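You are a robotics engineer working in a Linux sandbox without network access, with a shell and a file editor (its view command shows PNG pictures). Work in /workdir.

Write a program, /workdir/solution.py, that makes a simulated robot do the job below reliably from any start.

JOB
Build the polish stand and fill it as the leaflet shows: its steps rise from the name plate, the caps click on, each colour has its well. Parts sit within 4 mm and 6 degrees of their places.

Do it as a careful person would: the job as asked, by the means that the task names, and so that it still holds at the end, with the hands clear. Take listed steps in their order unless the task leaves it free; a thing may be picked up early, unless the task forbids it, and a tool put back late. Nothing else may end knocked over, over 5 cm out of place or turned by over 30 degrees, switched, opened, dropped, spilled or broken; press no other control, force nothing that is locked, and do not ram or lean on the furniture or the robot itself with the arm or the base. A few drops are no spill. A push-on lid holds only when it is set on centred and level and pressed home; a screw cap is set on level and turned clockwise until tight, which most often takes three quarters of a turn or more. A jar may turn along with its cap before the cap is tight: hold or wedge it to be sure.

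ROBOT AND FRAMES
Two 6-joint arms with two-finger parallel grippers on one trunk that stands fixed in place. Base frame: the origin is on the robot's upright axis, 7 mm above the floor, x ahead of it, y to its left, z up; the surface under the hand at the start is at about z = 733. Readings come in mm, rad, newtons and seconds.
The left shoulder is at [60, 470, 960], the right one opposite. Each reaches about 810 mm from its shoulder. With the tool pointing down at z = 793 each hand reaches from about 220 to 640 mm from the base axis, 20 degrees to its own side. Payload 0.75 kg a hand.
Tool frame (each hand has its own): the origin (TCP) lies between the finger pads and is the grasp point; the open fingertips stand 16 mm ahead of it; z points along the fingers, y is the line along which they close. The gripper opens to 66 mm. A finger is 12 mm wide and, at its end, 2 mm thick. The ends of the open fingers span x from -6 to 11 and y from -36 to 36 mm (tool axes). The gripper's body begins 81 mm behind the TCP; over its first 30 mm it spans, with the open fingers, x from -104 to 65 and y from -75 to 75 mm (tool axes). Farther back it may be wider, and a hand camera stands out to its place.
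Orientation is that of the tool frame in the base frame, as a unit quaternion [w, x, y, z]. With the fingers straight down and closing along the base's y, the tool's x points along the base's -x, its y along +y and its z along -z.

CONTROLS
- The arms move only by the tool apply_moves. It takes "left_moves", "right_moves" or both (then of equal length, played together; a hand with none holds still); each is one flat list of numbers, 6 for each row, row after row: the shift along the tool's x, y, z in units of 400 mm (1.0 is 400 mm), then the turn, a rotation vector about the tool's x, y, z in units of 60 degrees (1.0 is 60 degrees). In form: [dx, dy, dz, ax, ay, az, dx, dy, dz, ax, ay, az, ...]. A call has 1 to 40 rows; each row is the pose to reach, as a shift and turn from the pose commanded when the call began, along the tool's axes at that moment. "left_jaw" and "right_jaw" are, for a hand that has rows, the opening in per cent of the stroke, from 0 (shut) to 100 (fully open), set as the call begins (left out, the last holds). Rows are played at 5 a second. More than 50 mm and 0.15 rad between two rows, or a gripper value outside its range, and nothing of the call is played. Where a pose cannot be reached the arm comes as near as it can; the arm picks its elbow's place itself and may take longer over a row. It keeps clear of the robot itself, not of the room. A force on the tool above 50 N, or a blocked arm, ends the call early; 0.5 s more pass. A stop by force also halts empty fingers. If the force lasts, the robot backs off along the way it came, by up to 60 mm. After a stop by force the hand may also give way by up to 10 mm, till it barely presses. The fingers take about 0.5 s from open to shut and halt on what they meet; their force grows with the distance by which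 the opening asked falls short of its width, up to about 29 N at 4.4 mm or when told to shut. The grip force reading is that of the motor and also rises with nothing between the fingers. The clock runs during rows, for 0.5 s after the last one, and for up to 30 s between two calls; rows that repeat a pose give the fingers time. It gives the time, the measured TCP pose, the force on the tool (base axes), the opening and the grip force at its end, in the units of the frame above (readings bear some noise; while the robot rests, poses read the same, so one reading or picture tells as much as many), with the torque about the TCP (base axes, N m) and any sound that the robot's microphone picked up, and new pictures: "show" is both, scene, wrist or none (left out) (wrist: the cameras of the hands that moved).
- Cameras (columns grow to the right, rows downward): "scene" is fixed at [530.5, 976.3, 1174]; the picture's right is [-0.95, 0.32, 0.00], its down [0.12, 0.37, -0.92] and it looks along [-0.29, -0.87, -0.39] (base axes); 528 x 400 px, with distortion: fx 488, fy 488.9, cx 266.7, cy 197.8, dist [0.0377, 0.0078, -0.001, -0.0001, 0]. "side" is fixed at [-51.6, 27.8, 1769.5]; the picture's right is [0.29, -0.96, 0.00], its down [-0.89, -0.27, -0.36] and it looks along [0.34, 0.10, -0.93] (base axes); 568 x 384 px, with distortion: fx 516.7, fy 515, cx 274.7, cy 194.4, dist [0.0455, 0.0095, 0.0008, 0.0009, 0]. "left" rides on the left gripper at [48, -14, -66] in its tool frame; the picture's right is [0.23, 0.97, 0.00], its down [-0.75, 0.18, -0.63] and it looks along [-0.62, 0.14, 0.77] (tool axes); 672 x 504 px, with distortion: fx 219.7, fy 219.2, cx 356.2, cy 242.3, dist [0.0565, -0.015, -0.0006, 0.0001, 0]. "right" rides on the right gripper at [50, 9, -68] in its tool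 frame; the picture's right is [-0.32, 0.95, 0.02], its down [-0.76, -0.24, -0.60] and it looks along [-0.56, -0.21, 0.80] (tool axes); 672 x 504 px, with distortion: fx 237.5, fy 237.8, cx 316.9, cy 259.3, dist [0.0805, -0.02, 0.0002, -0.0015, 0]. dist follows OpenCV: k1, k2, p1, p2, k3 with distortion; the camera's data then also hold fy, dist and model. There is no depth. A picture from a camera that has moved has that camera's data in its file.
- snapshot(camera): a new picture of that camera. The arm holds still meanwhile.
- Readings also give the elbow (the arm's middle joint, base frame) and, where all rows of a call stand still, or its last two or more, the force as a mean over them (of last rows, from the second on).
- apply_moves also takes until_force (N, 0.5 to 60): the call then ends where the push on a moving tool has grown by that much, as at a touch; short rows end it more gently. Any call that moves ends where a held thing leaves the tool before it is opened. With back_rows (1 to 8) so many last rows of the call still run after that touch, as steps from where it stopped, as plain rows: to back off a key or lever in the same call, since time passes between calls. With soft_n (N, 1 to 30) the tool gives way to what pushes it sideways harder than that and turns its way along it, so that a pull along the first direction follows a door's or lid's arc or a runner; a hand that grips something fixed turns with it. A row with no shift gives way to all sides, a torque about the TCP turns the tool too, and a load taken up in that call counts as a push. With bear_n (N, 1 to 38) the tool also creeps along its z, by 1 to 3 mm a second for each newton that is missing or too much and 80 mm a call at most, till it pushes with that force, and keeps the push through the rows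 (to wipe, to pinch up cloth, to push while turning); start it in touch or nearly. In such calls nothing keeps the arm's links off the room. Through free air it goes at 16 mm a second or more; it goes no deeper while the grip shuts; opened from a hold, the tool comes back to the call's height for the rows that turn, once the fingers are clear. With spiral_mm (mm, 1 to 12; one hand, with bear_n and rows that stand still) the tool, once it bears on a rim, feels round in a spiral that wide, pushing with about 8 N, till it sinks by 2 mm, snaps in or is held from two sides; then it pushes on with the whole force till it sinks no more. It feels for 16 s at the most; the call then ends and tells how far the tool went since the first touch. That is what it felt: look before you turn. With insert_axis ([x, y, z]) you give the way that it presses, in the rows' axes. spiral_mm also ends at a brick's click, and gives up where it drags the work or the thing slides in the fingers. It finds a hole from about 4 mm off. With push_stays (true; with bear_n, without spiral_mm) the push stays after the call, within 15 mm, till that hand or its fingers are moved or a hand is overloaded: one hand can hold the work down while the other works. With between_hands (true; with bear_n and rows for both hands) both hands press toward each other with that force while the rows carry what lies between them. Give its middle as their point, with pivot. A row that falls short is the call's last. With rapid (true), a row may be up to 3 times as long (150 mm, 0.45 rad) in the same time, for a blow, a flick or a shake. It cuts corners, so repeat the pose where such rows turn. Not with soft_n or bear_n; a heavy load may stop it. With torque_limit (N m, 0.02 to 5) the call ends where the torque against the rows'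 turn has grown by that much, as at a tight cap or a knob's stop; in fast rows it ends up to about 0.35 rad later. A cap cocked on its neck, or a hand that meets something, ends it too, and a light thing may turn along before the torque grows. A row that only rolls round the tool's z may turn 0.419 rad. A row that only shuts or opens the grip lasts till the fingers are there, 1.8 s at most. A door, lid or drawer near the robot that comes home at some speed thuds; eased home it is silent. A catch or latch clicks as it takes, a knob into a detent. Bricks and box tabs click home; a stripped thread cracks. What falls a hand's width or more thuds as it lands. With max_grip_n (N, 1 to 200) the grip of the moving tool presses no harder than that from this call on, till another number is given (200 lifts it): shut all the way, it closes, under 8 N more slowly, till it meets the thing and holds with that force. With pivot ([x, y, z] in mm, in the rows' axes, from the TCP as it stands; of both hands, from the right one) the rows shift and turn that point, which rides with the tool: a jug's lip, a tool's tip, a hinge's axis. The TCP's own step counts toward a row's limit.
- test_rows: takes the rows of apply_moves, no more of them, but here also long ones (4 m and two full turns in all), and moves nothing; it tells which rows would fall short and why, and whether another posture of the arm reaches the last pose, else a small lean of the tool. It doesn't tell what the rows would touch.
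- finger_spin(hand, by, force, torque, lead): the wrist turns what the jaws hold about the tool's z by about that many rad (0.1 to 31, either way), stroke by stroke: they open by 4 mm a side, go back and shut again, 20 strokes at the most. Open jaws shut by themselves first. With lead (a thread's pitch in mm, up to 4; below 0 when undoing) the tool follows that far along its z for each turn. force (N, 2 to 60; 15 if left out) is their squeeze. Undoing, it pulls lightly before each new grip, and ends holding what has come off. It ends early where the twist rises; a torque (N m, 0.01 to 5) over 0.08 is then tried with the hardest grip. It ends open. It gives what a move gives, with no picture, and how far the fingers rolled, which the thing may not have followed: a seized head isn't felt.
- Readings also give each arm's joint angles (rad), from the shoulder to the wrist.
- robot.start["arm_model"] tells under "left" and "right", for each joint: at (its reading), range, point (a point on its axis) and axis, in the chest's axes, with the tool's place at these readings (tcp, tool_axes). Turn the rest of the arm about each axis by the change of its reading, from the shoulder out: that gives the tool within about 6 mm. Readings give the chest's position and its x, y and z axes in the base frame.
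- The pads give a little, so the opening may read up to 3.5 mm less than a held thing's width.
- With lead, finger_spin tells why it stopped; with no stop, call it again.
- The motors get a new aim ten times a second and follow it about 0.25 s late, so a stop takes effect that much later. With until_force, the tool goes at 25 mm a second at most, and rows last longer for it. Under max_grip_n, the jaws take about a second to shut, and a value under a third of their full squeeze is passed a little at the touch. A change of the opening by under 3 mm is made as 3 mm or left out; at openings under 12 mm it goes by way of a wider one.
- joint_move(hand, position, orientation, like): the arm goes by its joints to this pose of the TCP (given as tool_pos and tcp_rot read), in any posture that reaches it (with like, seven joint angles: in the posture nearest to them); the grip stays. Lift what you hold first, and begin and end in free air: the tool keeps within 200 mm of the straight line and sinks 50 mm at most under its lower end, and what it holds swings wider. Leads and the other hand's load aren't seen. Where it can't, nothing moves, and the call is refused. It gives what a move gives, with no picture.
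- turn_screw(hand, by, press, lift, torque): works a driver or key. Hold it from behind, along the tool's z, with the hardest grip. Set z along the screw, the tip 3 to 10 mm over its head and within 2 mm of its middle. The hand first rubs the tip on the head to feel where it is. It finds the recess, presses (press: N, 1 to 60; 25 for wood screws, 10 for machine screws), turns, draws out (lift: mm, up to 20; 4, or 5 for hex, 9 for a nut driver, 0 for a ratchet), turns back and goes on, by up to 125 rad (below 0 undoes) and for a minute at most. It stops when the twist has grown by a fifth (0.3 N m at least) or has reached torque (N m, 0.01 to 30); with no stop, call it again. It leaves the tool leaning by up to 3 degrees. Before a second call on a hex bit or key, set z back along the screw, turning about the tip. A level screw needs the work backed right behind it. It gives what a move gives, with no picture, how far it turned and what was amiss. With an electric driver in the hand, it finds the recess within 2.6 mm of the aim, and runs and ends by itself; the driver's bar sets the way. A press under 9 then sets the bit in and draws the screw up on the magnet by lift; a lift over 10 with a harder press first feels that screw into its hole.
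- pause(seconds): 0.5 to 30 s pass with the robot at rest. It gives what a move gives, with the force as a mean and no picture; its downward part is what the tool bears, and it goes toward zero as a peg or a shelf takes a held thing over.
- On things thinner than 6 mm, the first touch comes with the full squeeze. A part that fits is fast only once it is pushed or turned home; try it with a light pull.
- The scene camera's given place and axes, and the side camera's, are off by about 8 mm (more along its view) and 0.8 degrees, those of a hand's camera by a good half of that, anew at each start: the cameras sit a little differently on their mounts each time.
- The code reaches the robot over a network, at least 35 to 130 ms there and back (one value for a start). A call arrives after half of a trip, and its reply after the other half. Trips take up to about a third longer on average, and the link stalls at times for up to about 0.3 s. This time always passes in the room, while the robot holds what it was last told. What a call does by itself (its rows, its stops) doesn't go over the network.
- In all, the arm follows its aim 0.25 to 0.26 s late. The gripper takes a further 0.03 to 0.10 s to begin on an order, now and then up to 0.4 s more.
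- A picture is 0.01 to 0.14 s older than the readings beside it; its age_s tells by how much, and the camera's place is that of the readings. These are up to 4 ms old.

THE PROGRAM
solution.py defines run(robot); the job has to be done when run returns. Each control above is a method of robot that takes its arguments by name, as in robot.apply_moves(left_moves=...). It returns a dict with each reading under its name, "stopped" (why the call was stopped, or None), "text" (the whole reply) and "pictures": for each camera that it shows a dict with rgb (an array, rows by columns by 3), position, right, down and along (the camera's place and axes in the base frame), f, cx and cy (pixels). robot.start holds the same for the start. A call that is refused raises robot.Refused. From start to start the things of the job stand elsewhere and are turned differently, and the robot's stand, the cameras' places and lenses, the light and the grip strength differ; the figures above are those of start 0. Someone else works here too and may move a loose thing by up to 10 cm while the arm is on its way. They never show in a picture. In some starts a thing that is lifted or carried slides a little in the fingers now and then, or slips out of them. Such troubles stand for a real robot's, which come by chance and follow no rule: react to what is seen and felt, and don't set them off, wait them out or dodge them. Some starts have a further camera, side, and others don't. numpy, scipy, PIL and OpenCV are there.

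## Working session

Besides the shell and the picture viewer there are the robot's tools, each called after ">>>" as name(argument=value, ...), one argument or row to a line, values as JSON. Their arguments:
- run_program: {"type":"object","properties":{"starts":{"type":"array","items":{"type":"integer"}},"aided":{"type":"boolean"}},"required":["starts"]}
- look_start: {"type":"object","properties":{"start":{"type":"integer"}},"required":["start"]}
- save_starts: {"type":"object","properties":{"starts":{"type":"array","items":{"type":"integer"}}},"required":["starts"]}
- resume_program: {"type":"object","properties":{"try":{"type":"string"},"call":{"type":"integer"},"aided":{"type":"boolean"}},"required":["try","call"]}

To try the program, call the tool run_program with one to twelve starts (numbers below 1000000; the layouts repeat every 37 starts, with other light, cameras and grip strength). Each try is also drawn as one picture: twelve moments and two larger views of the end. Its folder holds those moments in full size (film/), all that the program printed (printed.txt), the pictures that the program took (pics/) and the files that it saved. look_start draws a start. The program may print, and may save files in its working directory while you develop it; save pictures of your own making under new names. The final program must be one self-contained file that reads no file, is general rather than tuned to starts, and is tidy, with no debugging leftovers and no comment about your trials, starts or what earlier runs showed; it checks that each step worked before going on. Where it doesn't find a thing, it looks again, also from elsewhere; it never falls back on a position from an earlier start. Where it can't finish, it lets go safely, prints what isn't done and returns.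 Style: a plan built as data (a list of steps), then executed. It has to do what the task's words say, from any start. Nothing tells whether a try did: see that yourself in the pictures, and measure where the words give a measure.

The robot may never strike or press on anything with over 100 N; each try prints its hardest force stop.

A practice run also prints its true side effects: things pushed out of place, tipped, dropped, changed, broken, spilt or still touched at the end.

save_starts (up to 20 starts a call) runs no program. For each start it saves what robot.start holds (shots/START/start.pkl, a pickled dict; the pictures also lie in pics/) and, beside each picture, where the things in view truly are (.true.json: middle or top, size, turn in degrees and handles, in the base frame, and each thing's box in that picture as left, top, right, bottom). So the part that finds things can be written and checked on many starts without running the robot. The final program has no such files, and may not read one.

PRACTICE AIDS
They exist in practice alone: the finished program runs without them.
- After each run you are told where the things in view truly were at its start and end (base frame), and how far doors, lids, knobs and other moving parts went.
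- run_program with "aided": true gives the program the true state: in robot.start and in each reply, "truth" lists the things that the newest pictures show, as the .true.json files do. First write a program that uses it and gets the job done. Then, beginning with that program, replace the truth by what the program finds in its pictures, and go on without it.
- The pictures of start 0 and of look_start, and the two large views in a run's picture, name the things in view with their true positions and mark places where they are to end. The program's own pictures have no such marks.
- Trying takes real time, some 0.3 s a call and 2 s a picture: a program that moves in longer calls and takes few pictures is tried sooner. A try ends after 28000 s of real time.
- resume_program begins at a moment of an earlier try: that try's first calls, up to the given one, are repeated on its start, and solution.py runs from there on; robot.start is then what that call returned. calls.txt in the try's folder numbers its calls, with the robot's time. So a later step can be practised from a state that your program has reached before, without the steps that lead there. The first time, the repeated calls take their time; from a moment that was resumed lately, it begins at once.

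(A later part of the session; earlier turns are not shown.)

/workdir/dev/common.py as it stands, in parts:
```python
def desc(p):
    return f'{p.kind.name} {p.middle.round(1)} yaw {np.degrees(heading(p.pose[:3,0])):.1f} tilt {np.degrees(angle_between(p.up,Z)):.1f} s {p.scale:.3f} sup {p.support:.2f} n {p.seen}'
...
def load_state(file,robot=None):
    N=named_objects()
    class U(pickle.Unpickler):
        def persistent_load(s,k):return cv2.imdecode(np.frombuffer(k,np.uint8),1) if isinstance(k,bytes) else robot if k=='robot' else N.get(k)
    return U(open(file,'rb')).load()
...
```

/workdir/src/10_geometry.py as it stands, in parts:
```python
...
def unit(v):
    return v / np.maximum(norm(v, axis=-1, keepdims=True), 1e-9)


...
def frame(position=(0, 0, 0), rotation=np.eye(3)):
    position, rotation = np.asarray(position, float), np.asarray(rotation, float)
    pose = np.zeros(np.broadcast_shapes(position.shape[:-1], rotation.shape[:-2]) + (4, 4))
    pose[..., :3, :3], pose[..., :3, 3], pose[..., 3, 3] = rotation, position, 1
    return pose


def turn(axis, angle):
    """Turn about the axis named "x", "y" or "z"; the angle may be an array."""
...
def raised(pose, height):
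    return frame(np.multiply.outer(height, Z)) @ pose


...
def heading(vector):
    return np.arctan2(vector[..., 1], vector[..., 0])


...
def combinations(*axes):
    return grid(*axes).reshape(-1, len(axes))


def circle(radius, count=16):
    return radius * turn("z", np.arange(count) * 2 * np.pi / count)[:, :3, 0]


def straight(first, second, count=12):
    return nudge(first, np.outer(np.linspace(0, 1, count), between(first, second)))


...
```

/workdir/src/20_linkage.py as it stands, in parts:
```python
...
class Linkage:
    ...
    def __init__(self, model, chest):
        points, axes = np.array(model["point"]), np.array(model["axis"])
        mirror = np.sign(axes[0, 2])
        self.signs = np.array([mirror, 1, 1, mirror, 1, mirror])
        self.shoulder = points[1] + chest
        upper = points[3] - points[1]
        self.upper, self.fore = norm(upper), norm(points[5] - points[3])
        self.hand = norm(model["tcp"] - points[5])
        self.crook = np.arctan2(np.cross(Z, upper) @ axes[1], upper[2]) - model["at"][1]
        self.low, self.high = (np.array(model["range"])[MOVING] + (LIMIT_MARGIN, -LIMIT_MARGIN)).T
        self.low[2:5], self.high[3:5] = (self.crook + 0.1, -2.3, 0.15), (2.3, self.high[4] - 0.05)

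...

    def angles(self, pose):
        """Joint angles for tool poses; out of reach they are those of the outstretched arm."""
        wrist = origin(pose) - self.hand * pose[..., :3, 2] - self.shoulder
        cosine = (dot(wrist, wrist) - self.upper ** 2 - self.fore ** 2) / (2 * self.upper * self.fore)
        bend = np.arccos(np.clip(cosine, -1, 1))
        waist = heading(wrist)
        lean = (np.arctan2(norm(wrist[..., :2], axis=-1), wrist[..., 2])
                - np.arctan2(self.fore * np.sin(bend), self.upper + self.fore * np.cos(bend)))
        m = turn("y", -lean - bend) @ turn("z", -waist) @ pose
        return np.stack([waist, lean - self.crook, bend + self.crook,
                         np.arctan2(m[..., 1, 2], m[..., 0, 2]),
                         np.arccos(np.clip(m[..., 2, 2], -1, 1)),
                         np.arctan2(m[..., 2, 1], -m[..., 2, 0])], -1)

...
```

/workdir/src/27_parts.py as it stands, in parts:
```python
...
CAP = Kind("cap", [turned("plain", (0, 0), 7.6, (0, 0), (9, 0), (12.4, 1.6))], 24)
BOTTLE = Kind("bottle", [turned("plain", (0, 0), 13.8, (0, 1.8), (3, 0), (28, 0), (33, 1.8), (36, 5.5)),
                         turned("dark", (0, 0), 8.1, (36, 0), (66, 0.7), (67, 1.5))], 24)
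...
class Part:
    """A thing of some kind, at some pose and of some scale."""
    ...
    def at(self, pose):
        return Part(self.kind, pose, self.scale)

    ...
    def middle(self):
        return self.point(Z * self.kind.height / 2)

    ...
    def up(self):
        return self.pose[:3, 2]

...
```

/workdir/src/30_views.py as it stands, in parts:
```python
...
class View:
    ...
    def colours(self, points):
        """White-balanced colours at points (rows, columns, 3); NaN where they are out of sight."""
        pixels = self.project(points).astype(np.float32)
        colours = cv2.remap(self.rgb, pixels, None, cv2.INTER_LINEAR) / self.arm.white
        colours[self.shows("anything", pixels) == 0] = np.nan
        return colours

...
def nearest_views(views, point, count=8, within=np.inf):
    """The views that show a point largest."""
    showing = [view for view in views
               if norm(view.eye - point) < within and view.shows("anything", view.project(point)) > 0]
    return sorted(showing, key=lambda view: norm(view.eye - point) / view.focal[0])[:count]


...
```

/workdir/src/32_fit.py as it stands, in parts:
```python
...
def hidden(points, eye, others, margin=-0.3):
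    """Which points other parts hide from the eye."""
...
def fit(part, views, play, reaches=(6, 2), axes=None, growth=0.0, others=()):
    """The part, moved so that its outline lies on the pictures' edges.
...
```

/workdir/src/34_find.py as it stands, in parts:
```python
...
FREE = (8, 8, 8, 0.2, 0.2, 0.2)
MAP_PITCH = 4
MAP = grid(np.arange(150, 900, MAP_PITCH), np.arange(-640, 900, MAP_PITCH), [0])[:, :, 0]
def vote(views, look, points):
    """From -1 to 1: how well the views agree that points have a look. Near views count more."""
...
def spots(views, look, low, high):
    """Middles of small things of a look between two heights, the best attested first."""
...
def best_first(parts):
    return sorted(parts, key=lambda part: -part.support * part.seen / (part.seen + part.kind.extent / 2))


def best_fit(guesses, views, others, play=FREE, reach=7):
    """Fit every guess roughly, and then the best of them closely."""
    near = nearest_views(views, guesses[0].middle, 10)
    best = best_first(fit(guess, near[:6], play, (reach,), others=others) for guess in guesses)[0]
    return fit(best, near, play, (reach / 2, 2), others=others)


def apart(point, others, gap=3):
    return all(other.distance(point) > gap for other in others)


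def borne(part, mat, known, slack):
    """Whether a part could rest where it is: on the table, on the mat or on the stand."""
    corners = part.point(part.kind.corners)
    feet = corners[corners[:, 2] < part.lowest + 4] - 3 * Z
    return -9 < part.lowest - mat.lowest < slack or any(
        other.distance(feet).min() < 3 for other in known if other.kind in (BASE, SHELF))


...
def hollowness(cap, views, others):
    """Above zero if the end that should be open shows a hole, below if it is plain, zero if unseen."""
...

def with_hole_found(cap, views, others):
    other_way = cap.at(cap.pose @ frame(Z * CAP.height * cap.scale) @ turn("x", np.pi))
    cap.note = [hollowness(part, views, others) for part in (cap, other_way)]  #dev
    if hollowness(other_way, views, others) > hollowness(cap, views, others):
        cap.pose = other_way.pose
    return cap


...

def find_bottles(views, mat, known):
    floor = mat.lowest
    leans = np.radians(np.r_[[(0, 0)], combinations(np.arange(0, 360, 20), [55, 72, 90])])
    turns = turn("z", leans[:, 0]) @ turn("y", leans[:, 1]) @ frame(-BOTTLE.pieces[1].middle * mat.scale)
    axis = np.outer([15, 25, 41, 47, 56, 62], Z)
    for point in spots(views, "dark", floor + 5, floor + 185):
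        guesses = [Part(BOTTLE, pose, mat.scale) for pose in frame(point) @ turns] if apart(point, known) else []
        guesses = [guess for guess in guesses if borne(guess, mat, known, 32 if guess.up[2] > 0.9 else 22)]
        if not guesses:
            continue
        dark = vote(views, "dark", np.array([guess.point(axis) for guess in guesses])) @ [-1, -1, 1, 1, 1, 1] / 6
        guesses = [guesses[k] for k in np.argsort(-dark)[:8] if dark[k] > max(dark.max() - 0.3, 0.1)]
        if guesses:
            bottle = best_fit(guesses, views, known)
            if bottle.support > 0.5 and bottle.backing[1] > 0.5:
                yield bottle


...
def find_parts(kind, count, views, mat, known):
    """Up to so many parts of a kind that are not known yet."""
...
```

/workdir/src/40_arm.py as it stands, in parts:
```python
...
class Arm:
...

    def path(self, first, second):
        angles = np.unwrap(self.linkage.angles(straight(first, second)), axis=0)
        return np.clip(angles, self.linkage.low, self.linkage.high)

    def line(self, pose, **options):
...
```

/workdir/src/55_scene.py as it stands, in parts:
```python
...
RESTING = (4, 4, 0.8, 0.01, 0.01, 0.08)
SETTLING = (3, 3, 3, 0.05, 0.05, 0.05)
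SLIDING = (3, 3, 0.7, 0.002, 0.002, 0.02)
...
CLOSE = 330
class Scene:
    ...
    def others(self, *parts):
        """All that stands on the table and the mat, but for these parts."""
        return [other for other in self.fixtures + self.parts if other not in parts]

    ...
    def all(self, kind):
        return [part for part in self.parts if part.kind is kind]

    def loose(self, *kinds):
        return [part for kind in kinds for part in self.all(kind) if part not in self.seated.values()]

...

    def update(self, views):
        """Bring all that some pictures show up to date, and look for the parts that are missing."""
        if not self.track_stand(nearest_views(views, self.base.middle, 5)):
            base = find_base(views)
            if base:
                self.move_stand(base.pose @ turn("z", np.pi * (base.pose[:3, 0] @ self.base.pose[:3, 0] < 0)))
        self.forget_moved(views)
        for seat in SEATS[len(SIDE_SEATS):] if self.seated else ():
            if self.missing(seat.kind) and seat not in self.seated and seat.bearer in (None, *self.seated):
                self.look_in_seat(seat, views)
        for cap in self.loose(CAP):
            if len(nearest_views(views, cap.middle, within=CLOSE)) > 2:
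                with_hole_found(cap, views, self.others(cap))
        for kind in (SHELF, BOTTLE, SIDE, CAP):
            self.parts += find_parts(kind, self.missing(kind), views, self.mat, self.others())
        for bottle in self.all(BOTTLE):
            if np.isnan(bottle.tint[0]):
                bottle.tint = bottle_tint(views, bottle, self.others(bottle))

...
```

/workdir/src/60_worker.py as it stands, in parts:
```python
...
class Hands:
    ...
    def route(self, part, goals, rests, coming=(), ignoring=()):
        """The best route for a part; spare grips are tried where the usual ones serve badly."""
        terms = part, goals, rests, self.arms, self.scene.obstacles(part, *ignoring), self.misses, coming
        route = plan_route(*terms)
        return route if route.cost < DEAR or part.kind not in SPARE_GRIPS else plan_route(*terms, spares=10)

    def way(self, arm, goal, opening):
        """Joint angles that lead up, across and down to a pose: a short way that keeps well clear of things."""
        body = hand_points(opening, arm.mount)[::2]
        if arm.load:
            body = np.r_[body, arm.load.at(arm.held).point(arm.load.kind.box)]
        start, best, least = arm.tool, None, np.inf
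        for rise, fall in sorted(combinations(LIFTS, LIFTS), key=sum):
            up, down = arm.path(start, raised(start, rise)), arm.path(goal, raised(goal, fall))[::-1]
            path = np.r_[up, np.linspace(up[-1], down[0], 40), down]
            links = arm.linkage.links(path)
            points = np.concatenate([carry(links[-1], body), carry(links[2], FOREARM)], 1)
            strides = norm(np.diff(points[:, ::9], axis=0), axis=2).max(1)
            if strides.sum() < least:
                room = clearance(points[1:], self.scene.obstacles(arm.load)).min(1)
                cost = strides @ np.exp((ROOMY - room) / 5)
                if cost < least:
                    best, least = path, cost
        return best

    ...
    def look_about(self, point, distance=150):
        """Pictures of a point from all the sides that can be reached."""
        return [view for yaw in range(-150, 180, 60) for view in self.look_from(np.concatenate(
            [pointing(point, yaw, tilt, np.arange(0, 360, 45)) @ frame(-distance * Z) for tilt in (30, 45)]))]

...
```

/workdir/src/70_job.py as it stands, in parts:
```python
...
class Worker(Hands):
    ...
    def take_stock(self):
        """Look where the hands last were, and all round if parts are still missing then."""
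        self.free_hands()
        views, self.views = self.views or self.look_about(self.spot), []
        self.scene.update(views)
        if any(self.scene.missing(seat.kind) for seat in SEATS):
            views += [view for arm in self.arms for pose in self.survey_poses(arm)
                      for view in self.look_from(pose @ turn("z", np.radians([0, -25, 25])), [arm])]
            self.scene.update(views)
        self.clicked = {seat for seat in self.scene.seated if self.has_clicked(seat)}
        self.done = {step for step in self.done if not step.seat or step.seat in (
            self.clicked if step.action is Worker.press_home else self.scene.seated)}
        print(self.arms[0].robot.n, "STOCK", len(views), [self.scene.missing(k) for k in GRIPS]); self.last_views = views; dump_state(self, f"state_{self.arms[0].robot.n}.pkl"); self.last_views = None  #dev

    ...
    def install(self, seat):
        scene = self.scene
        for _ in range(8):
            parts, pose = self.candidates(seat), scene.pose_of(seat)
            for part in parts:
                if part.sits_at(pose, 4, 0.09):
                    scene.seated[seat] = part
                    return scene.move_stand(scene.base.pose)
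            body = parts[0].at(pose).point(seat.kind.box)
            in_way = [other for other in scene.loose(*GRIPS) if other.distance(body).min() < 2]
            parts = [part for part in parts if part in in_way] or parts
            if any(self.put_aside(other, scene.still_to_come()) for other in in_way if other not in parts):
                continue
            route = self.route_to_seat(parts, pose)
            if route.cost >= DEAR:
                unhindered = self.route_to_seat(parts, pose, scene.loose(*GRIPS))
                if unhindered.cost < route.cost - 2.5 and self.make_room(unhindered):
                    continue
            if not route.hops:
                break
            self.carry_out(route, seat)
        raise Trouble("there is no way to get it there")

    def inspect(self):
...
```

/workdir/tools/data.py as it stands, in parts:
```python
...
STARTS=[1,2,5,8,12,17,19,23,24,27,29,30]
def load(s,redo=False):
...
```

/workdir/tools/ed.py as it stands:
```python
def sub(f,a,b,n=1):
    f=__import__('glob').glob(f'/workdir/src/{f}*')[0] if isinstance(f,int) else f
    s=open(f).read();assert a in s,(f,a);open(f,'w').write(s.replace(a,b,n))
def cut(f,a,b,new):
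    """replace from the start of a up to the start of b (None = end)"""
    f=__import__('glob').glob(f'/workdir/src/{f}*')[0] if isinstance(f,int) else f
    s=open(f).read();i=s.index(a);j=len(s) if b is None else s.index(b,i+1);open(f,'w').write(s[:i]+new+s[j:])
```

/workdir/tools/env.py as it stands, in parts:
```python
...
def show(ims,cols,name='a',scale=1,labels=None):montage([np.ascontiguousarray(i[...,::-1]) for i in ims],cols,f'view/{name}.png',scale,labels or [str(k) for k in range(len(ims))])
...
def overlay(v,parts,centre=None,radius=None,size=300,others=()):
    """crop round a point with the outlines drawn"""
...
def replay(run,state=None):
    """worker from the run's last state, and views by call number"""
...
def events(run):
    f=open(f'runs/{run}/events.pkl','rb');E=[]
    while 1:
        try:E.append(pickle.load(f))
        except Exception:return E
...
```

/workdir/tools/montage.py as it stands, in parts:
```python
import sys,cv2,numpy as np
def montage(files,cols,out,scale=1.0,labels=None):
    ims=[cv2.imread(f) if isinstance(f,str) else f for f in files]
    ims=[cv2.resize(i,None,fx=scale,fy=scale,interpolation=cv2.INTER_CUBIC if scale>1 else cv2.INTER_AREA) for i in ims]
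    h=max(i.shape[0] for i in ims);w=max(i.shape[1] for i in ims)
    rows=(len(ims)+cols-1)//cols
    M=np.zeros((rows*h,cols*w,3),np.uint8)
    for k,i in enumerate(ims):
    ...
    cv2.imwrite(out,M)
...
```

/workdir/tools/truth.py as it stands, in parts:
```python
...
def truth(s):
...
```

```bash
cd /workdir && ./py - <<'E'
from env import *
w=load_state('runs/020_start14/state_76.pkl');S=w.scene;V=w.last_views;mat=S.mat;known=S.others()
b=Part(BOTTLE,frame((437,-349,771-33.4)),mat.scale)
print(mat.lowest,[ (p.round()) for p in spots(V,'dark',mat.lowest+5,mat.lowest+185) if norm(p-b.middle)<50])
f=best_fit([b],V,known);print(desc(f),f.backing,f.lowest,borne(f,mat,known,32))
for p in spots(V,'dark',mat.lowest+5,mat.lowest+185):
    if norm(p-b.middle)<50:
        g=Part(BOTTLE,frame(p-BOTTLE.pieces[1].middle),mat.scale);print(g.lowest-mat.lowest,apart(p,known))
print([round(x.lowest-mat.lowest,1) for x in S.all(BOTTLE)],desc(mat))
show([overlay(v,f,radius=60) for v in nearest_views(V,f.middle,10)],5)
E
```

```text
735.0265263704736 [array([ 435., -345.,  790.]), array([ 436., -343.,  777.]), array([ 437., -348.,  801.])]
bottle [ 435.6 -345.3  770.3] yaw -8.4 tilt 0.5 s 0.996 sup 0.74 n 341 [0.6  0.88] 736.8539722400327 True
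3.2871207728427407 True
-9.40163085860297 True
14.874927423376334 True
[np.float64(12.3), np.float64(11.8), np.float64(11.9), np.float64(2.0), np.float64(1.9), np.float64(2.8), np.float64(1.9), np.float64(11.6)] mat [517.1   5.8 746.8] yaw -3.0 tilt 0.4 s 0.996 sup 0.00 n 0
```

View /workdir/view/a.png

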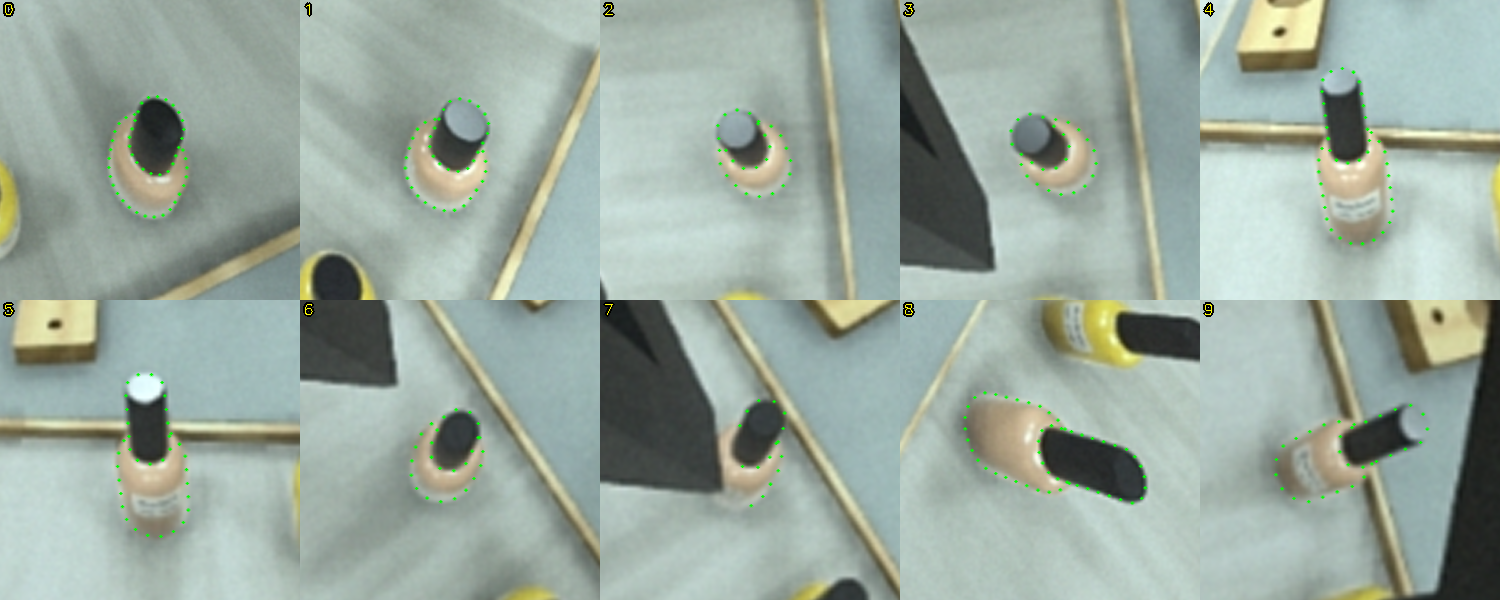

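```bash
cd /workdir && ./py - <<'E'
from env import *
w=load_state('runs/020_start14/state_76.pkl');S=w.scene;mat=S.mat;known=S.others()
b=Part(BOTTLE,frame((437,-349,771-33.4)),mat.scale)
leans = np.radians(np.r_[[(0, 0)], combinations(np.arange(0, 360, 20), [55, 72, 90])])
turns = turn("z", leans[:, 0]) @ turn("y", leans[:, 1]) @ frame(-BOTTLE.pieces[1].middle * mat.scale)
axis = np.outer([15, 25, 41, 47, 56, 62], Z)
for views in (w.last_views[:36],w.last_views):
  for point in spots(views,'dark',mat.lowest+5,mat.lowest+185):
    if norm(point-b.middle)<50:
        guesses = [Part(BOTTLE, pose, mat.scale) for pose in frame(point) @ turns]
        guesses = [guess for guess in guesses if borne(guess, mat, known, 32 if guess.up[2] > 0.9 else 22)]
        if not guesses:continue
        v=vote(views, "dark", np.array([guess.point(axis) for guess in guesses]));dark=v@ [-1, -1, 1, 1, 1, 1] / 6
        print(point,len(guesses),dark[0],dark.max(),v[0],guesses[0].up)
E
```

```text
[ 434.69 -344.63  790.14] 19 0.4219995842355628 0.5678331958371733 [-0.48 -0.3   0.74  0.5   0.49  0.02] [0. 0. 1.]
[ 434.   -338.83  776.51] 36 0.16197014473965576 0.5287257857607816 [-0.99 -0.99 -0.8  -0.08  0.55 -0.67] [0.82 0.   0.57]
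[ 434.58 -344.5   789.81] 19 0.37298074637478146 0.6583255763730672 [-0.34 -0.03  0.85  0.55  0.39  0.09] [0. 0. 1.]
[ 435.77 -343.29  777.12] 36 0.45844212076885515 0.6027892902701671 [-0.99 -0.99 -0.6   0.81  0.98 -0.42] [0.82 0.   0.57]
[ 437.49 -347.95  801.4 ] 1 -0.1064345101558047 -0.1064345101558047 [ 0.11  0.96  0.69  0.54 -0.23 -0.56] [0. 0. 1.]
```

```bash
cd /workdir && grep "HOP cap" runs/020_start12/out.txt | cut -c1-200; grep -A6 "^328 HOP" runs/020_start12/out.txt | cut -c1-150; ./py - <<'E'
from env import *
w,V,C=replay('020_start12','runs/020_start12/state_328.pkl')
cap=w.scene.loose(CAP)[0]
ks=[k for k in V if 115<=k<=121 or 323<=k<=330];print(ks)
show([overlay(V[k],cap,radius=30,size=220) for k in ks],7,labels=list(map(str,ks)))
E
```

```text
105 HOP cap [629.1 100.8 763.1] yaw -3.3 tilt 179.5 s 1.000 sup 0.71 n 121 7.6 l g[0 0 6] w15 t45>47 [409 246 772]L | l g[0 0 6] w15 t0>0 [503 331 773]L | l g[0 0 6] w15 t45>45 [415 245 765]
208 HOP cap [550.6 453.5 761.2] yaw 8.3 tilt 0.1 s 1.000 sup 0.83 n 119 1.1 l g[0 0 6] w15 t15>15 [445   8 809]
229 HOP cap [541.1 374.4 771.1] yaw 1.0 tilt 0.5 s 1.000 sup 0.74 n 125 1.0 l g[0 0 6] w15 t1>0 [459 161 809]
249 HOP cap [459.5 386.2 769.6] yaw -4.2 tilt 0.4 s 1.000 sup 0.68 n 108 1.5 l g[0 0 6] w15 t15>15 [489   5 838]
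269 HOP cap [651.5 461.9 762.1] yaw 2.2 tilt 0.1 s 1.000 sup 0.81 n 85 1.5 l g[0 0 6] w15 t30>30 [502 158 838]
290 HOP cap [415.9 248.0 772.3] yaw 80.5 tilt 89.1 s 1.000 sup 0.71 n 121 2.0 l g[0 0 6] w15 t29>60 [531   1 867]
310 HOP cap [455.8 316.9 770.0] yaw -3.2 tilt 179.8 s 1.000 sup 0.69 n 88 3.4 l g[0 0 6] w15 t30>60 [485 345 773]L | l g[0 0 6] w15 t30>60 [546 154 868]
322 HOP cap [483.8 336.4 771.2] yaw 94.3 tilt 91.4 s 1.000 sup 0.69 n 88 1.6 l g[0 0 6] w15 t31>60 [546 154 868]
328 HOP cap [484.1 337.0 770.8] yaw 81.9 tilt 88.6 s 1.000 sup 0.69 n 88 1.6 l g[0 0 6] w15 t29>60 [546 154 867]
328 HOP cap [484.1 337.0 770.8] yaw 81.9 tilt 88.6 s 1.000 sup 0.69 n 88 1.6 l g[0 0 6] w15 t29>60 [546 154 867]
    refit cap [-0.1  1.6 -0.0 -0.0  0.0  0.2] 0.53 24
    refit cap [ 0.2 -0.5 -0.0  0.0  0.0  1.0] 0.48 30
    closed 14.3 [-0.1 -0.3 -1.0  0.2  0.0  0.3]
    load [ 0.3 -0.0 -0.2 -0.0 -0.9  0.0] 0.86 10
    stand [ 0.4 -0.7 -0.7 -0.1 -0.2  0.3] 0.80 239
    refit shelf [-0.5  0.4  0.3 -0.1  0.0 -0.2] 0.87 141
[116, 117, 118, 119, 120, 121, 323, 324, 325, 326, 327, 328, 329, 330]
```

View /workdir/view/a.png

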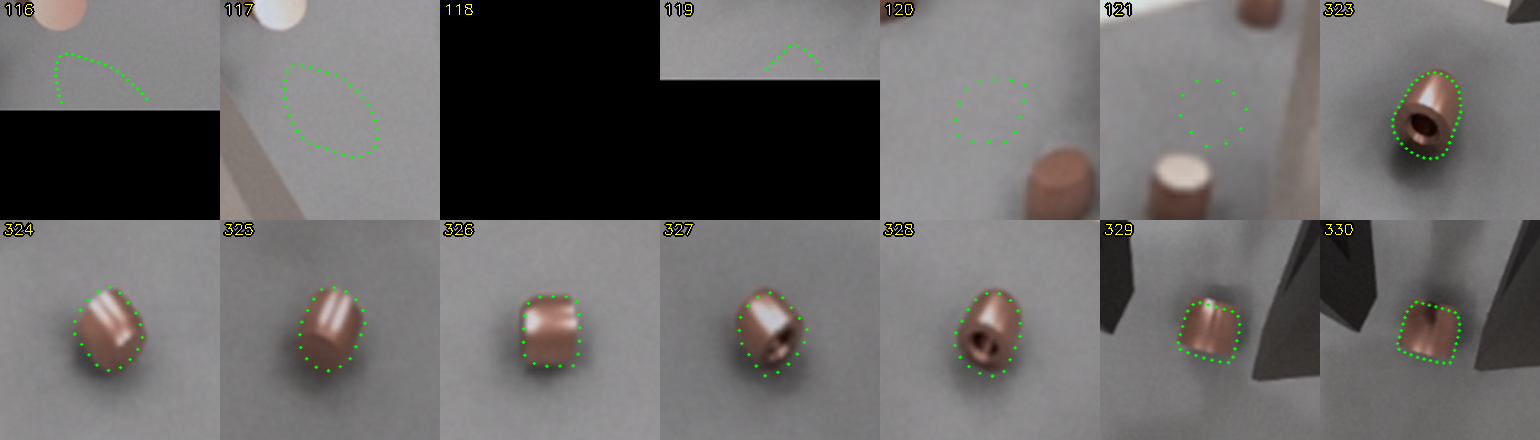

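```bash
cd /workdir && ./py - <<'E'
from env import *
for f in sorted(glob.glob('runs/0[12][09]*/state_[0-9]*')):
    try:w=load_state(f)
    except Exception:continue
    S=w.scene;V=w.last_views
    for cap in S.loose(CAP):
        if abs(cap.up[2])<.8 and len(nearest_views(V,cap.middle,within=330))>2:
            g=fit(cap,nearest_views(V,cap.middle,5,330),RESTING,(4,2),others=S.others(cap))
            F=find_parts(CAP,1,V,S.mat,S.others(cap))
            print(f[5:],'%.2f'%g.support,g.seen,'vote %.2f'%vote(V,'copper',cap.middle+circle(4,8)).mean(),[desc(x) for x in F],cap.middle)
E
```

```text
019_start16/state_325.pkl 0.74 67 vote 0.39 ['cap [345.  133.4 756.9] yaw 1.9 tilt 179.9 s 1.020 sup 0.47 n 67'] [346.09 134.08 758.56]
020_start12/state_122.pkl 0.34 70 vote 0.25 ['cap [415.7 243.  771.1] yaw -3.1 tilt 89.7 s 1.000 sup 0.47 n 68'] [415.88 247.99 772.28]
020_start12/state_328.pkl 0.60 87 vote 0.34 ['cap [484.2 338.2 771.2] yaw 58.2 tilt 89.8 s 1.000 sup 0.49 n 87'] [484.09 336.95 770.81]
```

```bash
cd /workdir && ./py - <<'E'
from env import *
ims=[]
for f in ('019_start16/state_325.pkl','020_start12/state_122.pkl','020_start12/state_328.pkl'):
    w=load_state('runs/'+f);S=w.scene;V=w.last_views;mat=S.mat
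    cap=[c for c in S.loose(CAP) if abs(c.up[2])<.8][0];known=S.others(cap)
    P=[p for p in spots(V,'copper',mat.lowest,mat.lowest+135) if norm(p-cap.middle)<15];print(f,desc(cap),'axis yaw %.0f'%np.degrees(heading(cap.up)),[p-cap.middle for p in P])
    for y in range(0,360,30):
        g=Part(CAP,frame(P[0])@turn('z',np.radians(y))@turn('y',np.pi/2)@frame(-Z*CAP.height/2),mat.scale)
        a=fit(g,V,(4,4,4,.02,.02,.3),(5,),others=known);b=fit(a,V,(4,4,4,.02,.02,.3),(2.5,2),others=known)
        print('  ',y,'%.2f -> %.2f'%(a.support,b.support),'%.0f'%np.degrees(heading(b.up)),b.middle-cap.middle,'hole %.2f'%hollowness(b,V,known))
    ims+=[overlay(v,cap,radius=16,size=200) for v in V[:5]]
show(ims,5)
E
```

```text
019_start16/state_325.pkl cap [346.1 134.1 758.6] yaw 62.5 tilt 91.0 s 1.020 sup 0.73 n 107 axis yaw -131 [array([-0.56, -0.69, -4.97]), array([-2.18,  6.89,  4.78])]
   0 0.41 -> 0.41 4 [-1.37 -2.84 -3.86] hole -0.04
   30 0.45 -> 0.49 32 [ 0.27  0.32 -1.69] hole -0.27
   60 0.45 -> 0.51 35 [ 0.08  0.03 -2.07] hole -0.22
   90 0.39 -> 0.48 112 [-1.07 -0.59 -4.15] hole -0.17
   120 0.45 -> 0.49 111 [-0.96 -0.68 -4.47] hole -0.17
   150 0.45 -> 0.52 136 [-1.06 -0.42 -3.56] hole 0.00
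   180 0.44 -> 0.48 176 [-2.61 -2.83 -3.72] hole 0.16
   210 0.44 -> 0.75 -133 [0.   0.08 0.13] hole 0.26
   240 0.46 -> 0.45 -121 [-0.04 -2.38 -3.23] hole 0.25
   270 0.44 -> 0.39 -60 [ 0.72 -1.25 -5.29] hole -0.13
   300 0.36 -> 0.44 -53 [-0.6  -2.1  -4.75] hole -0.10
   330 0.41 -> 0.39 -23 [-0.09 -1.77 -3.39] hole -0.05
020_start12/state_122.pkl cap [415.9 248.  772.3] yaw 80.5 tilt 89.1 s 1.000 sup 0.71 n 121 axis yaw -6 [array([ 3.47, -5.6 , -1.78])]
   0 0.48 -> 0.57 -4 [-0.22 -5.   -1.17] hole 0.25
   30 0.42 -> 0.31 16 [ 1.3  -6.38 -3.61] hole 0.25
   60 0.31 -> 0.29 68 [ 2.11 -5.82 -6.06] hole -0.19
   90 0.33 -> 0.44 93 [ 0.19 -4.55 -3.66] hole 0.11
   120 0.34 -> 0.32 141 [ 0.11 -5.03 -3.32] hole 0.00
   150 0.32 -> 0.52 177 [-0.55 -4.96 -2.28] hole 0.00
   180 0.35 -> 0.49 176 [-0.45 -4.89 -2.37] hole 0.00
   210 0.33 -> 0.41 -168 [ 0.18 -6.25 -3.51] hole 0.00
   240 0.34 -> 0.39 -100 [ 1.12 -6.43 -6.51] hole -0.07
   270 0.43 -> 0.43 -99 [ 0.26 -5.34 -4.44] hole -0.09
   300 0.27 -> 0.34 -74 [ 1.36 -6.51 -4.55] hole -0.03
   330 0.36 -> 0.58 -5 [-0.18 -5.01 -1.19] hole 0.25
020_start12/state_328.pkl cap [484.1 337.  770.8] yaw 81.9 tilt 88.6 s 1.000 sup 0.69 n 88 axis yaw 82 [array([-5.  ,  1.32,  0.82]), array([ 2.29, -1.5 , -6.84]), array([ 2.48, -0.6 ,  6.6 ])]
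   0 0.27 -> 0.39 -12 [ 0.37  0.72 -0.49] hole -0.15
   30 0.26 -> 0.34 13 [-2.49  1.45 -1.19] hole -0.01
   60 0.28 -> 0.39 41 [-0.6   1.49  0.19] hole 0.26
   90 0.37 -> 0.59 85 [0.16 1.21 0.37] hole 0.26
   120 0.25 -> 0.36 137 [-1.51  1.53 -1.42] hole 0.00
   150 0.27 -> 0.35 144 [-1.58  0.8  -0.98] hole 0.00
   180 0.27 -> 0.38 -177 [-1.42  0.81 -0.15] hole -0.14
   210 0.20 -> 0.38 -171 [-1.94  0.45  0.17] hole -0.01
   240 0.30 -> 0.42 -120 [-0.66  0.43 -0.48] hole 0.17
   270 0.33 -> 0.47 -96 [ 0.04  0.16 -0.2 ] hole -0.12
   300 0.29 -> 0.32 -53 [-3.43  0.78  0.22] hole -0.09
   330 0.26 -> 0.27 -53 [-5.27  0.23  2.53] hole -0.08
```

View /workdir/view/a.png

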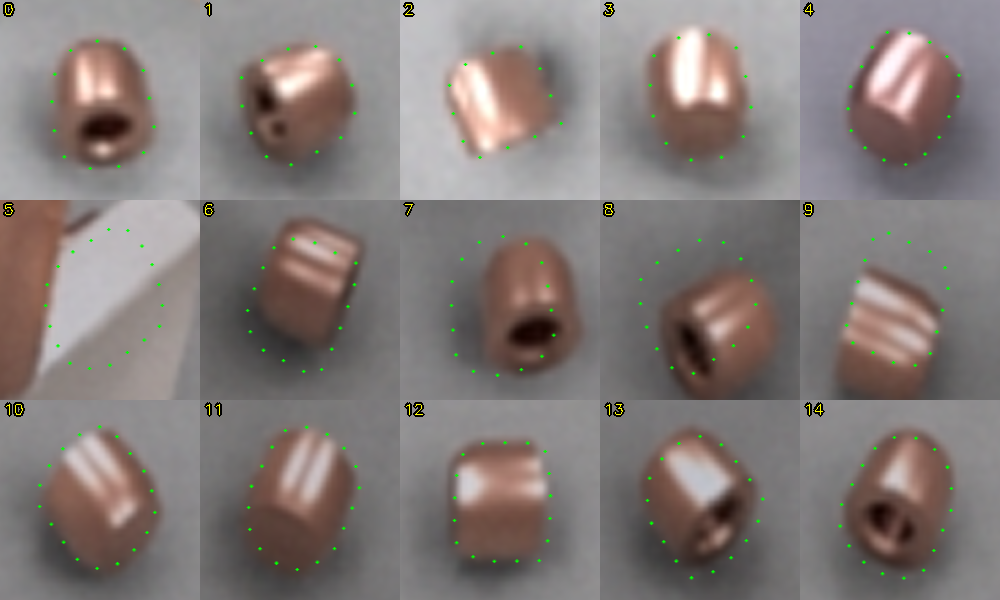

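```bash
cd /workdir && ./py - <<'E'
from ed import *
cut(34,"def with_hole_found","def find_bottles",'''def stance_of(cap, views, others):
    """The cap standing, upside down or lying, whichever its outline and its hole bear out best."""
    def merit(guess):
        return guess.support + 0.5 * hollowness(guess, near, others) + 0.1 * abs(guess.up[2])

    near = nearest_views(views, cap.middle, 8)
    standing = turn("x", np.array([0, np.pi]))
    lying = turn("z", np.arange(12) * np.pi / 6) @ turn("y", np.pi / 2)
    for turns in (np.r_[standing, lying[::2]], np.r_[standing, lying]):
        if cap.support < 0.65 or abs(cap.up[2]) < 0.9:
            cap = max([cap] + [fit(cap.at(pose), near, TUMBLED, (4, 2.5, 2), others=others)
                               for pose in frame(cap.middle) @ turns @ frame(-Z * CAP.height / 2)], key=merit)
    other_way = copy(cap)
    other_way.pose = cap.pose @ frame(Z * CAP.height * cap.scale) @ turn("x", np.pi)
    return max(cap, other_way, key=lambda guess: hollowness(guess, views, others))


def find_caps(views, mat, known):
    def standing_out(point):
        return (vote(views, "copper", point + circle(4, 8)).mean()
                - np.quantile(vote(views, "copper", point + circle(15)), 0.85))

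    points = [point for point in spots(views, "copper", mat.lowest, mat.lowest + 135) if apart(point, known, 4)]
    guesses = [Part(CAP, frame(point - Z * CAP.height / 2), mat.scale)
               for point in sorted(points, key=standing_out, reverse=True)]
    guesses = [guess for guess in guesses if borne(guess, mat, known, 32)]
    for cap in best_first(best_fit([guess], views, known, TUMBLED, 5) for guess in guesses[:12]):
        if cap.support > 0.2 and standing_out(cap.middle) > 0.4 and apart(cap.middle, known, 4.5):
            cap = stance_of(cap, views, known)
            if cap.support > 0.38 and apart(cap.middle, [part for part in known if part.kind is CAP], 6):
                yield cap


''')
sub(34,"MAP_PITCH = 4","TUMBLED = (4, 4, 4, 0.02, 0.02, 0.3)\nMAP_PITCH = 4")
sub(34,"""@ [-1, -1, 1, 1, 1, 1] / 6
""","""@ [-1, -1, 1, 1, 1, 1] / 6
        dark += [0.3 * (guess.up[2] > 0.9) for guess in guesses]
""")
sub(55,'''            if len(nearest_views(views, cap.middle, within=CLOSE)) > 2:
                with_hole_found(cap, views, self.others(cap))
''','''            self.check_stance(cap, views)
''')
sub(55,"    def update(self","""    def check_stance(self, cap, views):
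        near, others = nearest_views(views, cap.middle, 8, CLOSE), self.others(cap)
        found = fit(cap, near, RESTING, (4, 2), others=others)
        if len(near) > 2 and found.seen > 40:
            cap.pose = stance_of(found, near, others).pose

    def update(self""")
sub(55,"SETTLING = (3, 3, 3,","SETTLING = (3, 3, 1.2,")
sub(20,"def angles(self, pose):","def angles(self, pose, least_bend=0):")
sub(20,"bend = np.arccos(np.clip(cosine, -1, 1))","bend = np.arccos(np.clip(cosine, -1, np.cos(least_bend)))")
sub(20,"(self.crook + 0.1,","(self.crook + 0.2,")
sub(40,'''    def path(self, first, second):
        angles = np.unwrap(self.linkage.angles(straight(first, second)), axis=0)
        return np.clip(angles, self.linkage.low, self.linkage.high)
''','''    def path(self, first, second, least_bend=0):
        angles = np.unwrap(self.linkage.angles(straight(first, second), least_bend), axis=0)
        return np.clip(angles, self.linkage.low, self.linkage.high)

    def climb(self, pose, height):
        """The path up from a pose; rather than stretch, the arm draws in."""
        return self.path(pose, raised(pose, height), min(self.linkage.angles(pose)[2] - self.linkage.crook, 0.55))
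''')
sub(60,"arm.path(start, raised(start, rise)), arm.path(goal, raised(goal, fall))[::-1]","arm.climb(start, rise), arm.climb(goal, fall)[::-1]")
sub(70,'''            self.scene.update(views)
        self.clicked''','''            self.scene.update(views)
        for cap in self.scene.loose(CAP):
            if cap.up[2] < 0.9 and len(nearest_views(views, cap.middle, within=230)) < 4:
                self.scene.check_stance(cap, views + self.look_about(cap.middle))
        self.clicked''')
sub(70,'''            if not route.hops:
                break
''','''            if not route.hops:
                self.spot = route.part.middle
                scene.parts.remove(route.part)
                break
''')
E
grep -n "def nearest_views" -A8 src/*.py | cut -d- -f3-; ./py tools/t_find.py bottle,cap | cut -c1-75;  ./py - <<'E'
from env import *
for f in sorted(glob.glob('runs/0[12][09]*/state_[0-9]*')):
    try:w=load_state(f)
    except Exception:continue
    S=w.scene;V=w.last_views
    for cap in S.loose(CAP):
        if cap.up[2]<.8 and len(nearest_views(V,cap.middle,within=330))>2:
            F=find_parts(CAP,1,V,S.mat,S.others(cap))
            print(f[5:],[(round(x.support,2),x.up,x.middle-cap.middle) for x in F],cap.up)
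from data import *
for s in STARTS:print(s,[round(c['pose'][2,2]) for c in pickle.load(open(f'runs/011_start{s}/found.pkl','rb'))['cap']],end=' ')
E
```

```text
src/30_views.py:114:def nearest_views(views, point, count=8, within=np.inf):
    """The views that show a point largest."""
    showing = [view for view in views
               if norm(view.eye - point) < within and view.shows("anything", view.project(point)) > 0]
    return sorted(showing, key=lambda view: norm(view.eye - point) / view.focal[0])[:count]


def root_codes(view):
    codes = view.codes.astype(np.float32)
1 bottle 9 of 9 1.3s sup [0.84 0.8  0.82 0.92 0.82 0.81 0.83 0.81 0.86] err
1 cap 6 of 2 1.0s sup [0.83 0.82 0.8  0.8  0.75 0.74] err [3.8 3.5]
2 bottle 9 of 9 1.2s sup [0.73 0.83 0.79 0.84 0.7  0.78 0.74 0.67 0.73] err
2 cap 6 of 2 1.0s sup [0.89 0.83 0.83 0.79 0.8  0.74] err [4.9 6.4]
5 bottle 9 of 9 1.2s sup [0.79 0.73 0.78 0.68 0.76 0.71 0.82 0.7  0.65] err
5 cap 6 of 2 3.8s sup [0.76 0.7  0.68 0.65 0.64 0.52] err [1.8 2.1]
8 bottle 9 of 9 1.2s sup [0.78 0.83 0.81 0.74 0.78 0.76 0.78 0.78 0.76] err
8 cap 6 of 2 1.6s sup [0.85 0.83 0.76 0.74 0.72 0.73] err [3.5 3. ]
12 bottle 9 of 9 1.4s sup [0.83 0.86 0.79 0.86 0.84 0.8  0.87 0.77 0.8 ] er
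12 cap 6 of 2 1.6s sup [0.83 0.78 0.76 0.68 0.68 0.69] err [5.1 6.5]
17 bottle 9 of 9 1.4s sup [0.78 0.79 0.78 0.83 0.76 0.8  0.85 0.74 0.77] er
17 cap 6 of 2 1.3s sup [0.81 0.78 0.77 0.76 0.77 0.74] err [8.  6.5]
19 bottle 9 of 9 1.6s sup [0.77 0.81 0.85 0.87 0.78 0.73 0.89 0.81 0.88] er
19 cap 6 of 2 1.1s sup [0.9  0.85 0.83 0.82 0.77 0.77] err [4.2 5.7]
23 bottle 9 of 9 2.3s sup [0.74 0.77 0.72 0.72 0.75 0.72 0.81 0.81 0.78] er
23 cap 6 of 2 1.4s sup [0.82 0.79 0.78 0.75 0.69 0.69] err [7.2 7. ]
24 bottle 9 of 9 1.4s sup [0.84 0.82 0.81 0.75 0.76 0.74 0.78 0.7  0.8 ] er
24 cap 6 of 2 2.7s sup [0.79 0.73 0.73 0.7  0.64 0.51] err [4.9 6.5]
27 bottle 9 of 9 1.4s sup [0.77 0.71 0.79 0.81 0.78 0.8  0.68 0.76 0.8 ] er
27 cap 6 of 2 1.0s sup [0.84 0.83 0.81 0.8  0.79 0.7 ] err [3.9 5.5]
29 bottle 9 of 9 2.2s sup [0.88 0.88 0.82 0.8  0.83 0.8  0.78 0.86 0.85] er
29 cap 6 of 2 2.0s sup [0.87 0.87 0.81 0.78 0.76 0.6 ] err [7.1 6.5]
30 bottle 9 of 9 1.2s sup [0.77 0.71 0.74 0.8  0.72 0.71 0.68 0.73 0.75] er
30 cap 6 of 2 0.9s sup [0.81 0.79 0.77 0.72 0.72 0.66] err [6.7 4.2]
019_start16/state_325.pkl [(np.float32(0.74), array([-0.68, -0.73,  0.  ]), array([-0.02, -0.01,  0.04]))] [-0.65 -0.76 -0.02]
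019_start16/state_44.pkl [(np.float32(0.74), array([-0., -0., -1.]), array([-0.02,  0.04, -0.01]))] [ 0. -0. -1.]
020_start12/state_122.pkl [(np.float32(0.57), array([ 1.  , -0.08, -0.  ]), array([-0.23, -5.01, -1.15]))] [ 0.99 -0.11  0.02]
020_start12/state_122.pkl [(np.float32(0.66), array([ 0., -0., -1.]), array([-0.  ,  0.03, -0.01]))] [-0. -0. -1.]
020_start12/state_328.pkl [(np.float32(0.61), array([0.05, 1.  , 0.  ]), array([0.15, 1.21, 0.33]))] [0.13 0.99 0.02]
020_start30/state_44.pkl [(np.float32(0.65), array([-0.,  0., -1.]), array([-0.38, -0.24, -1.86]))] [-0.  0. -1.]
1 [1, 1, 1, 1, 1, 1] 2 [1, 1, 1, 1, 1, 1] 5 [1, 1, 1, 1, 1, 1] 8 [1, 1, 1, 1, 1, 1] 12 [1, 1, 1, 1, 1, -1] 17 [1, 1, -1, 1, 1, 1] 19 [1, 1, 1, 1, 1, 1] 23 [1, 1, 1, 1, 1, 1] 24 [1, 1, 1, 1, 1, 1] 27 [1, 1, 1, 1, 1, 1] 29 [-1, 1, 1, 1, 1, -1] 30 [1, 1, 1, 1, 1, -1] 
```

```bash
cd /workdir && grep -n "def rec" -A8 tools/*.py | cut -c1-220 | head -12; ./py - <<'E'
from env import *
w=load_state('runs/020_start12/state_44.pkl');print([(c.middle.round(),c.up[2].round()) for c in w.scene.all(CAP)])
print([(c['pose'][:3,3].round(),round(c['pose'][2,2])) for c in pickle.load(open(f'runs/011_start12/found.pkl','rb'))['cap']])
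E=events('020_start12');print([e for e in E if 'took' in e][0])
E
```

```text
[(array([551., 453., 761.]), np.float64(1.0)), (array([651., 462., 762.]), np.float64(1.0)), (array([542., 375., 771.]), np.float64(1.0)), (array([629., 101., 763.]), np.float64(-1.0)), (array([456., 317., 770.]), np.float64(1.0)), (array([459., 386., 770.]), np.float64(1.0))]
[(array([551., 453., 755.]), 1), (array([652., 462., 756.]), 1), (array([542., 374., 765.]), 1), (array([459., 385., 763.]), 1), (array([456., 316., 763.]), 1), (array([629., 100., 768.]), -1)]Traceback (most recent call last):
  File "<stdin>", line 4, in <module>
ValueError: The truth value of an array with more than one element is ambiguous. Use a.any() or a.all()
```

```bash
cd /workdir && ./py - <<'E'
from env import *
import re
R=[];ims=[]
for run in sorted(glob.glob('runs/019*')+glob.glob('runs/020*')):
    w,V,C=replay(run[5:])
    for l in open(run+'/out.txt'):
        if 'HOP cap' in l:
            n=int(l.split()[0]);v=list(map(float,re.findall(r'-?\d+\.?\d*',l)));tilt=v[5]
            if 10<tilt<170:continue
            ks=[k for k in V if k>n][:2];vs=[V[k] for k in ks]
            cap=Part(CAP,frame(v[1:4])@turn('x',np.pi)@frame(-Z*6.2),w.scene.base.scale)
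            for x in vs:cap=fit(cap,[x],RESTING,(6,2))
            if cap.support<.3:continue
            h=[hollowness(cap,[x],[]) for x in vs];R.append((tilt>90,*h));ims.append(overlay(vs[-1],cap,radius=14,size=120))
R=np.array(R);o=np.argsort(-R[:,1:].min(1));print(len(R),R[o[:14]].round(2).tolist(),R[R[:,0]>0])
show([ims[k] for k in o[:24]],12)
E
```

```text
127 [[0.0, 0.3, 0.3], [0.0, 0.3, 0.3], [0.0, 0.27, 0.3], [1.0, 0.29, 0.26], [0.0, 0.24, 0.3], [0.0, 0.3, 0.23], [0.0, 0.21, 0.22], [0.0, 0.2, 0.3], [0.0, 0.19, 0.25], [0.0, 0.18, 0.3], [0.0, 0.15, 0.3], [0.0, 0.15, 0.3], [0.0, 0.15, 0.3], [0.0, 0.14, 0.3]] [[ 1.    0.23  0.  ]
 [ 1.    0.27  0.  ]
 [ 1.    0.29  0.26]
 [ 1.   -0.09 -0.01]
 [ 1.    0.    0.3 ]]
```

View /workdir/view/a.png

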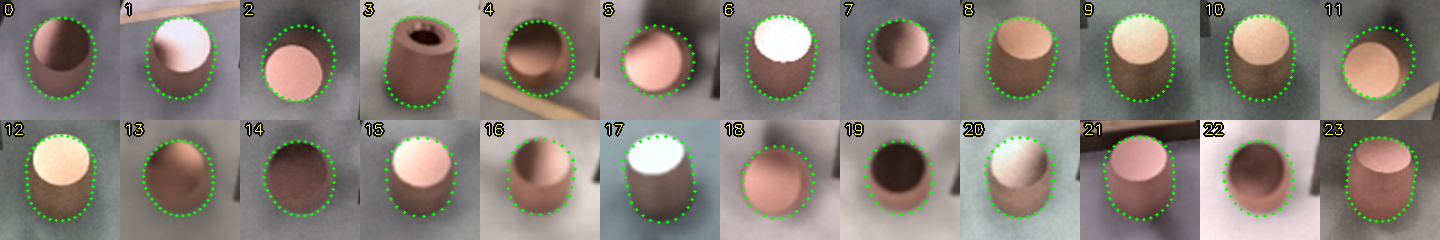

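```bash
cd /workdir && cat > tools/t_hole.py <<'E'
from env import *
from data import *
import re
def hole(cap,views,others,ring=4.7,q=0.1):
    places=np.r_[[0*Z],circle(1.2,6)][:,None]+np.r_[[0*Z],circle(1.6,5),circle(ring,12)]
    points=cap.point(places);out=[]
    for view in nearest_views(views,cap.middle,12):
        level=np.log(view.colours(points).sum(2)+20)
        if np.isfinite(level).all() and not hidden(points[0],view.eye,others).any():
            facing=max(unit(cap.middle-view.eye)@cap.up-0.5,0)*(200/norm(view.eye-cap.middle))**2
            if facing:out.append((facing,(np.quantile(level[:,6:],q,1)-level[:,:6].min(1)).max(),(level[:,:6].max(1)-np.quantile(level[:,6:],1-q,1)).max()))
    out=np.reshape(out,(-1,3));return out[:,0]@np.clip(out[:,1:],0,.6)/(out[:,0].sum()+.02)
R=[];ims=[]
def add(tag,cap,V,oth):
    if cap.up[2]>0:cap=cap.at(cap.pose@frame(Z*CAP.height*cap.scale)@turn('x',np.pi))
    R.append((*hole(cap,V,oth),hollowness(cap,V,oth)));ims.append(overlay(max(nearest_views(V,cap.middle,6),key=lambda v:unit(v.eye-cap.middle)[2]/norm(v.eye-cap.middle)),[],cap.middle,12,110))
for f in sorted(glob.glob('runs/0[12][09]*/state_44*')):
    w=load_state(f)
    for c in w.scene.all(CAP):add(f,c,w.last_views,w.scene.others(c))
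for s in (1,17,23,24,29):
    A,V,C=load(s)
    for d in pickle.load(open(f'runs/011_start{s}/found.pkl','rb'))['cap']:add(s,Part(CAP,d['pose'],d['scale']),V,[])
R=np.array(R);o=np.argsort(-R[:,0]-R[:,1])[:26]
show([ims[k] for k in o],13,labels=['%d %d %d'%tuple(100*R[k]) for k in o])
E
./py tools/t_hole.py
```

```text
(no output)
```

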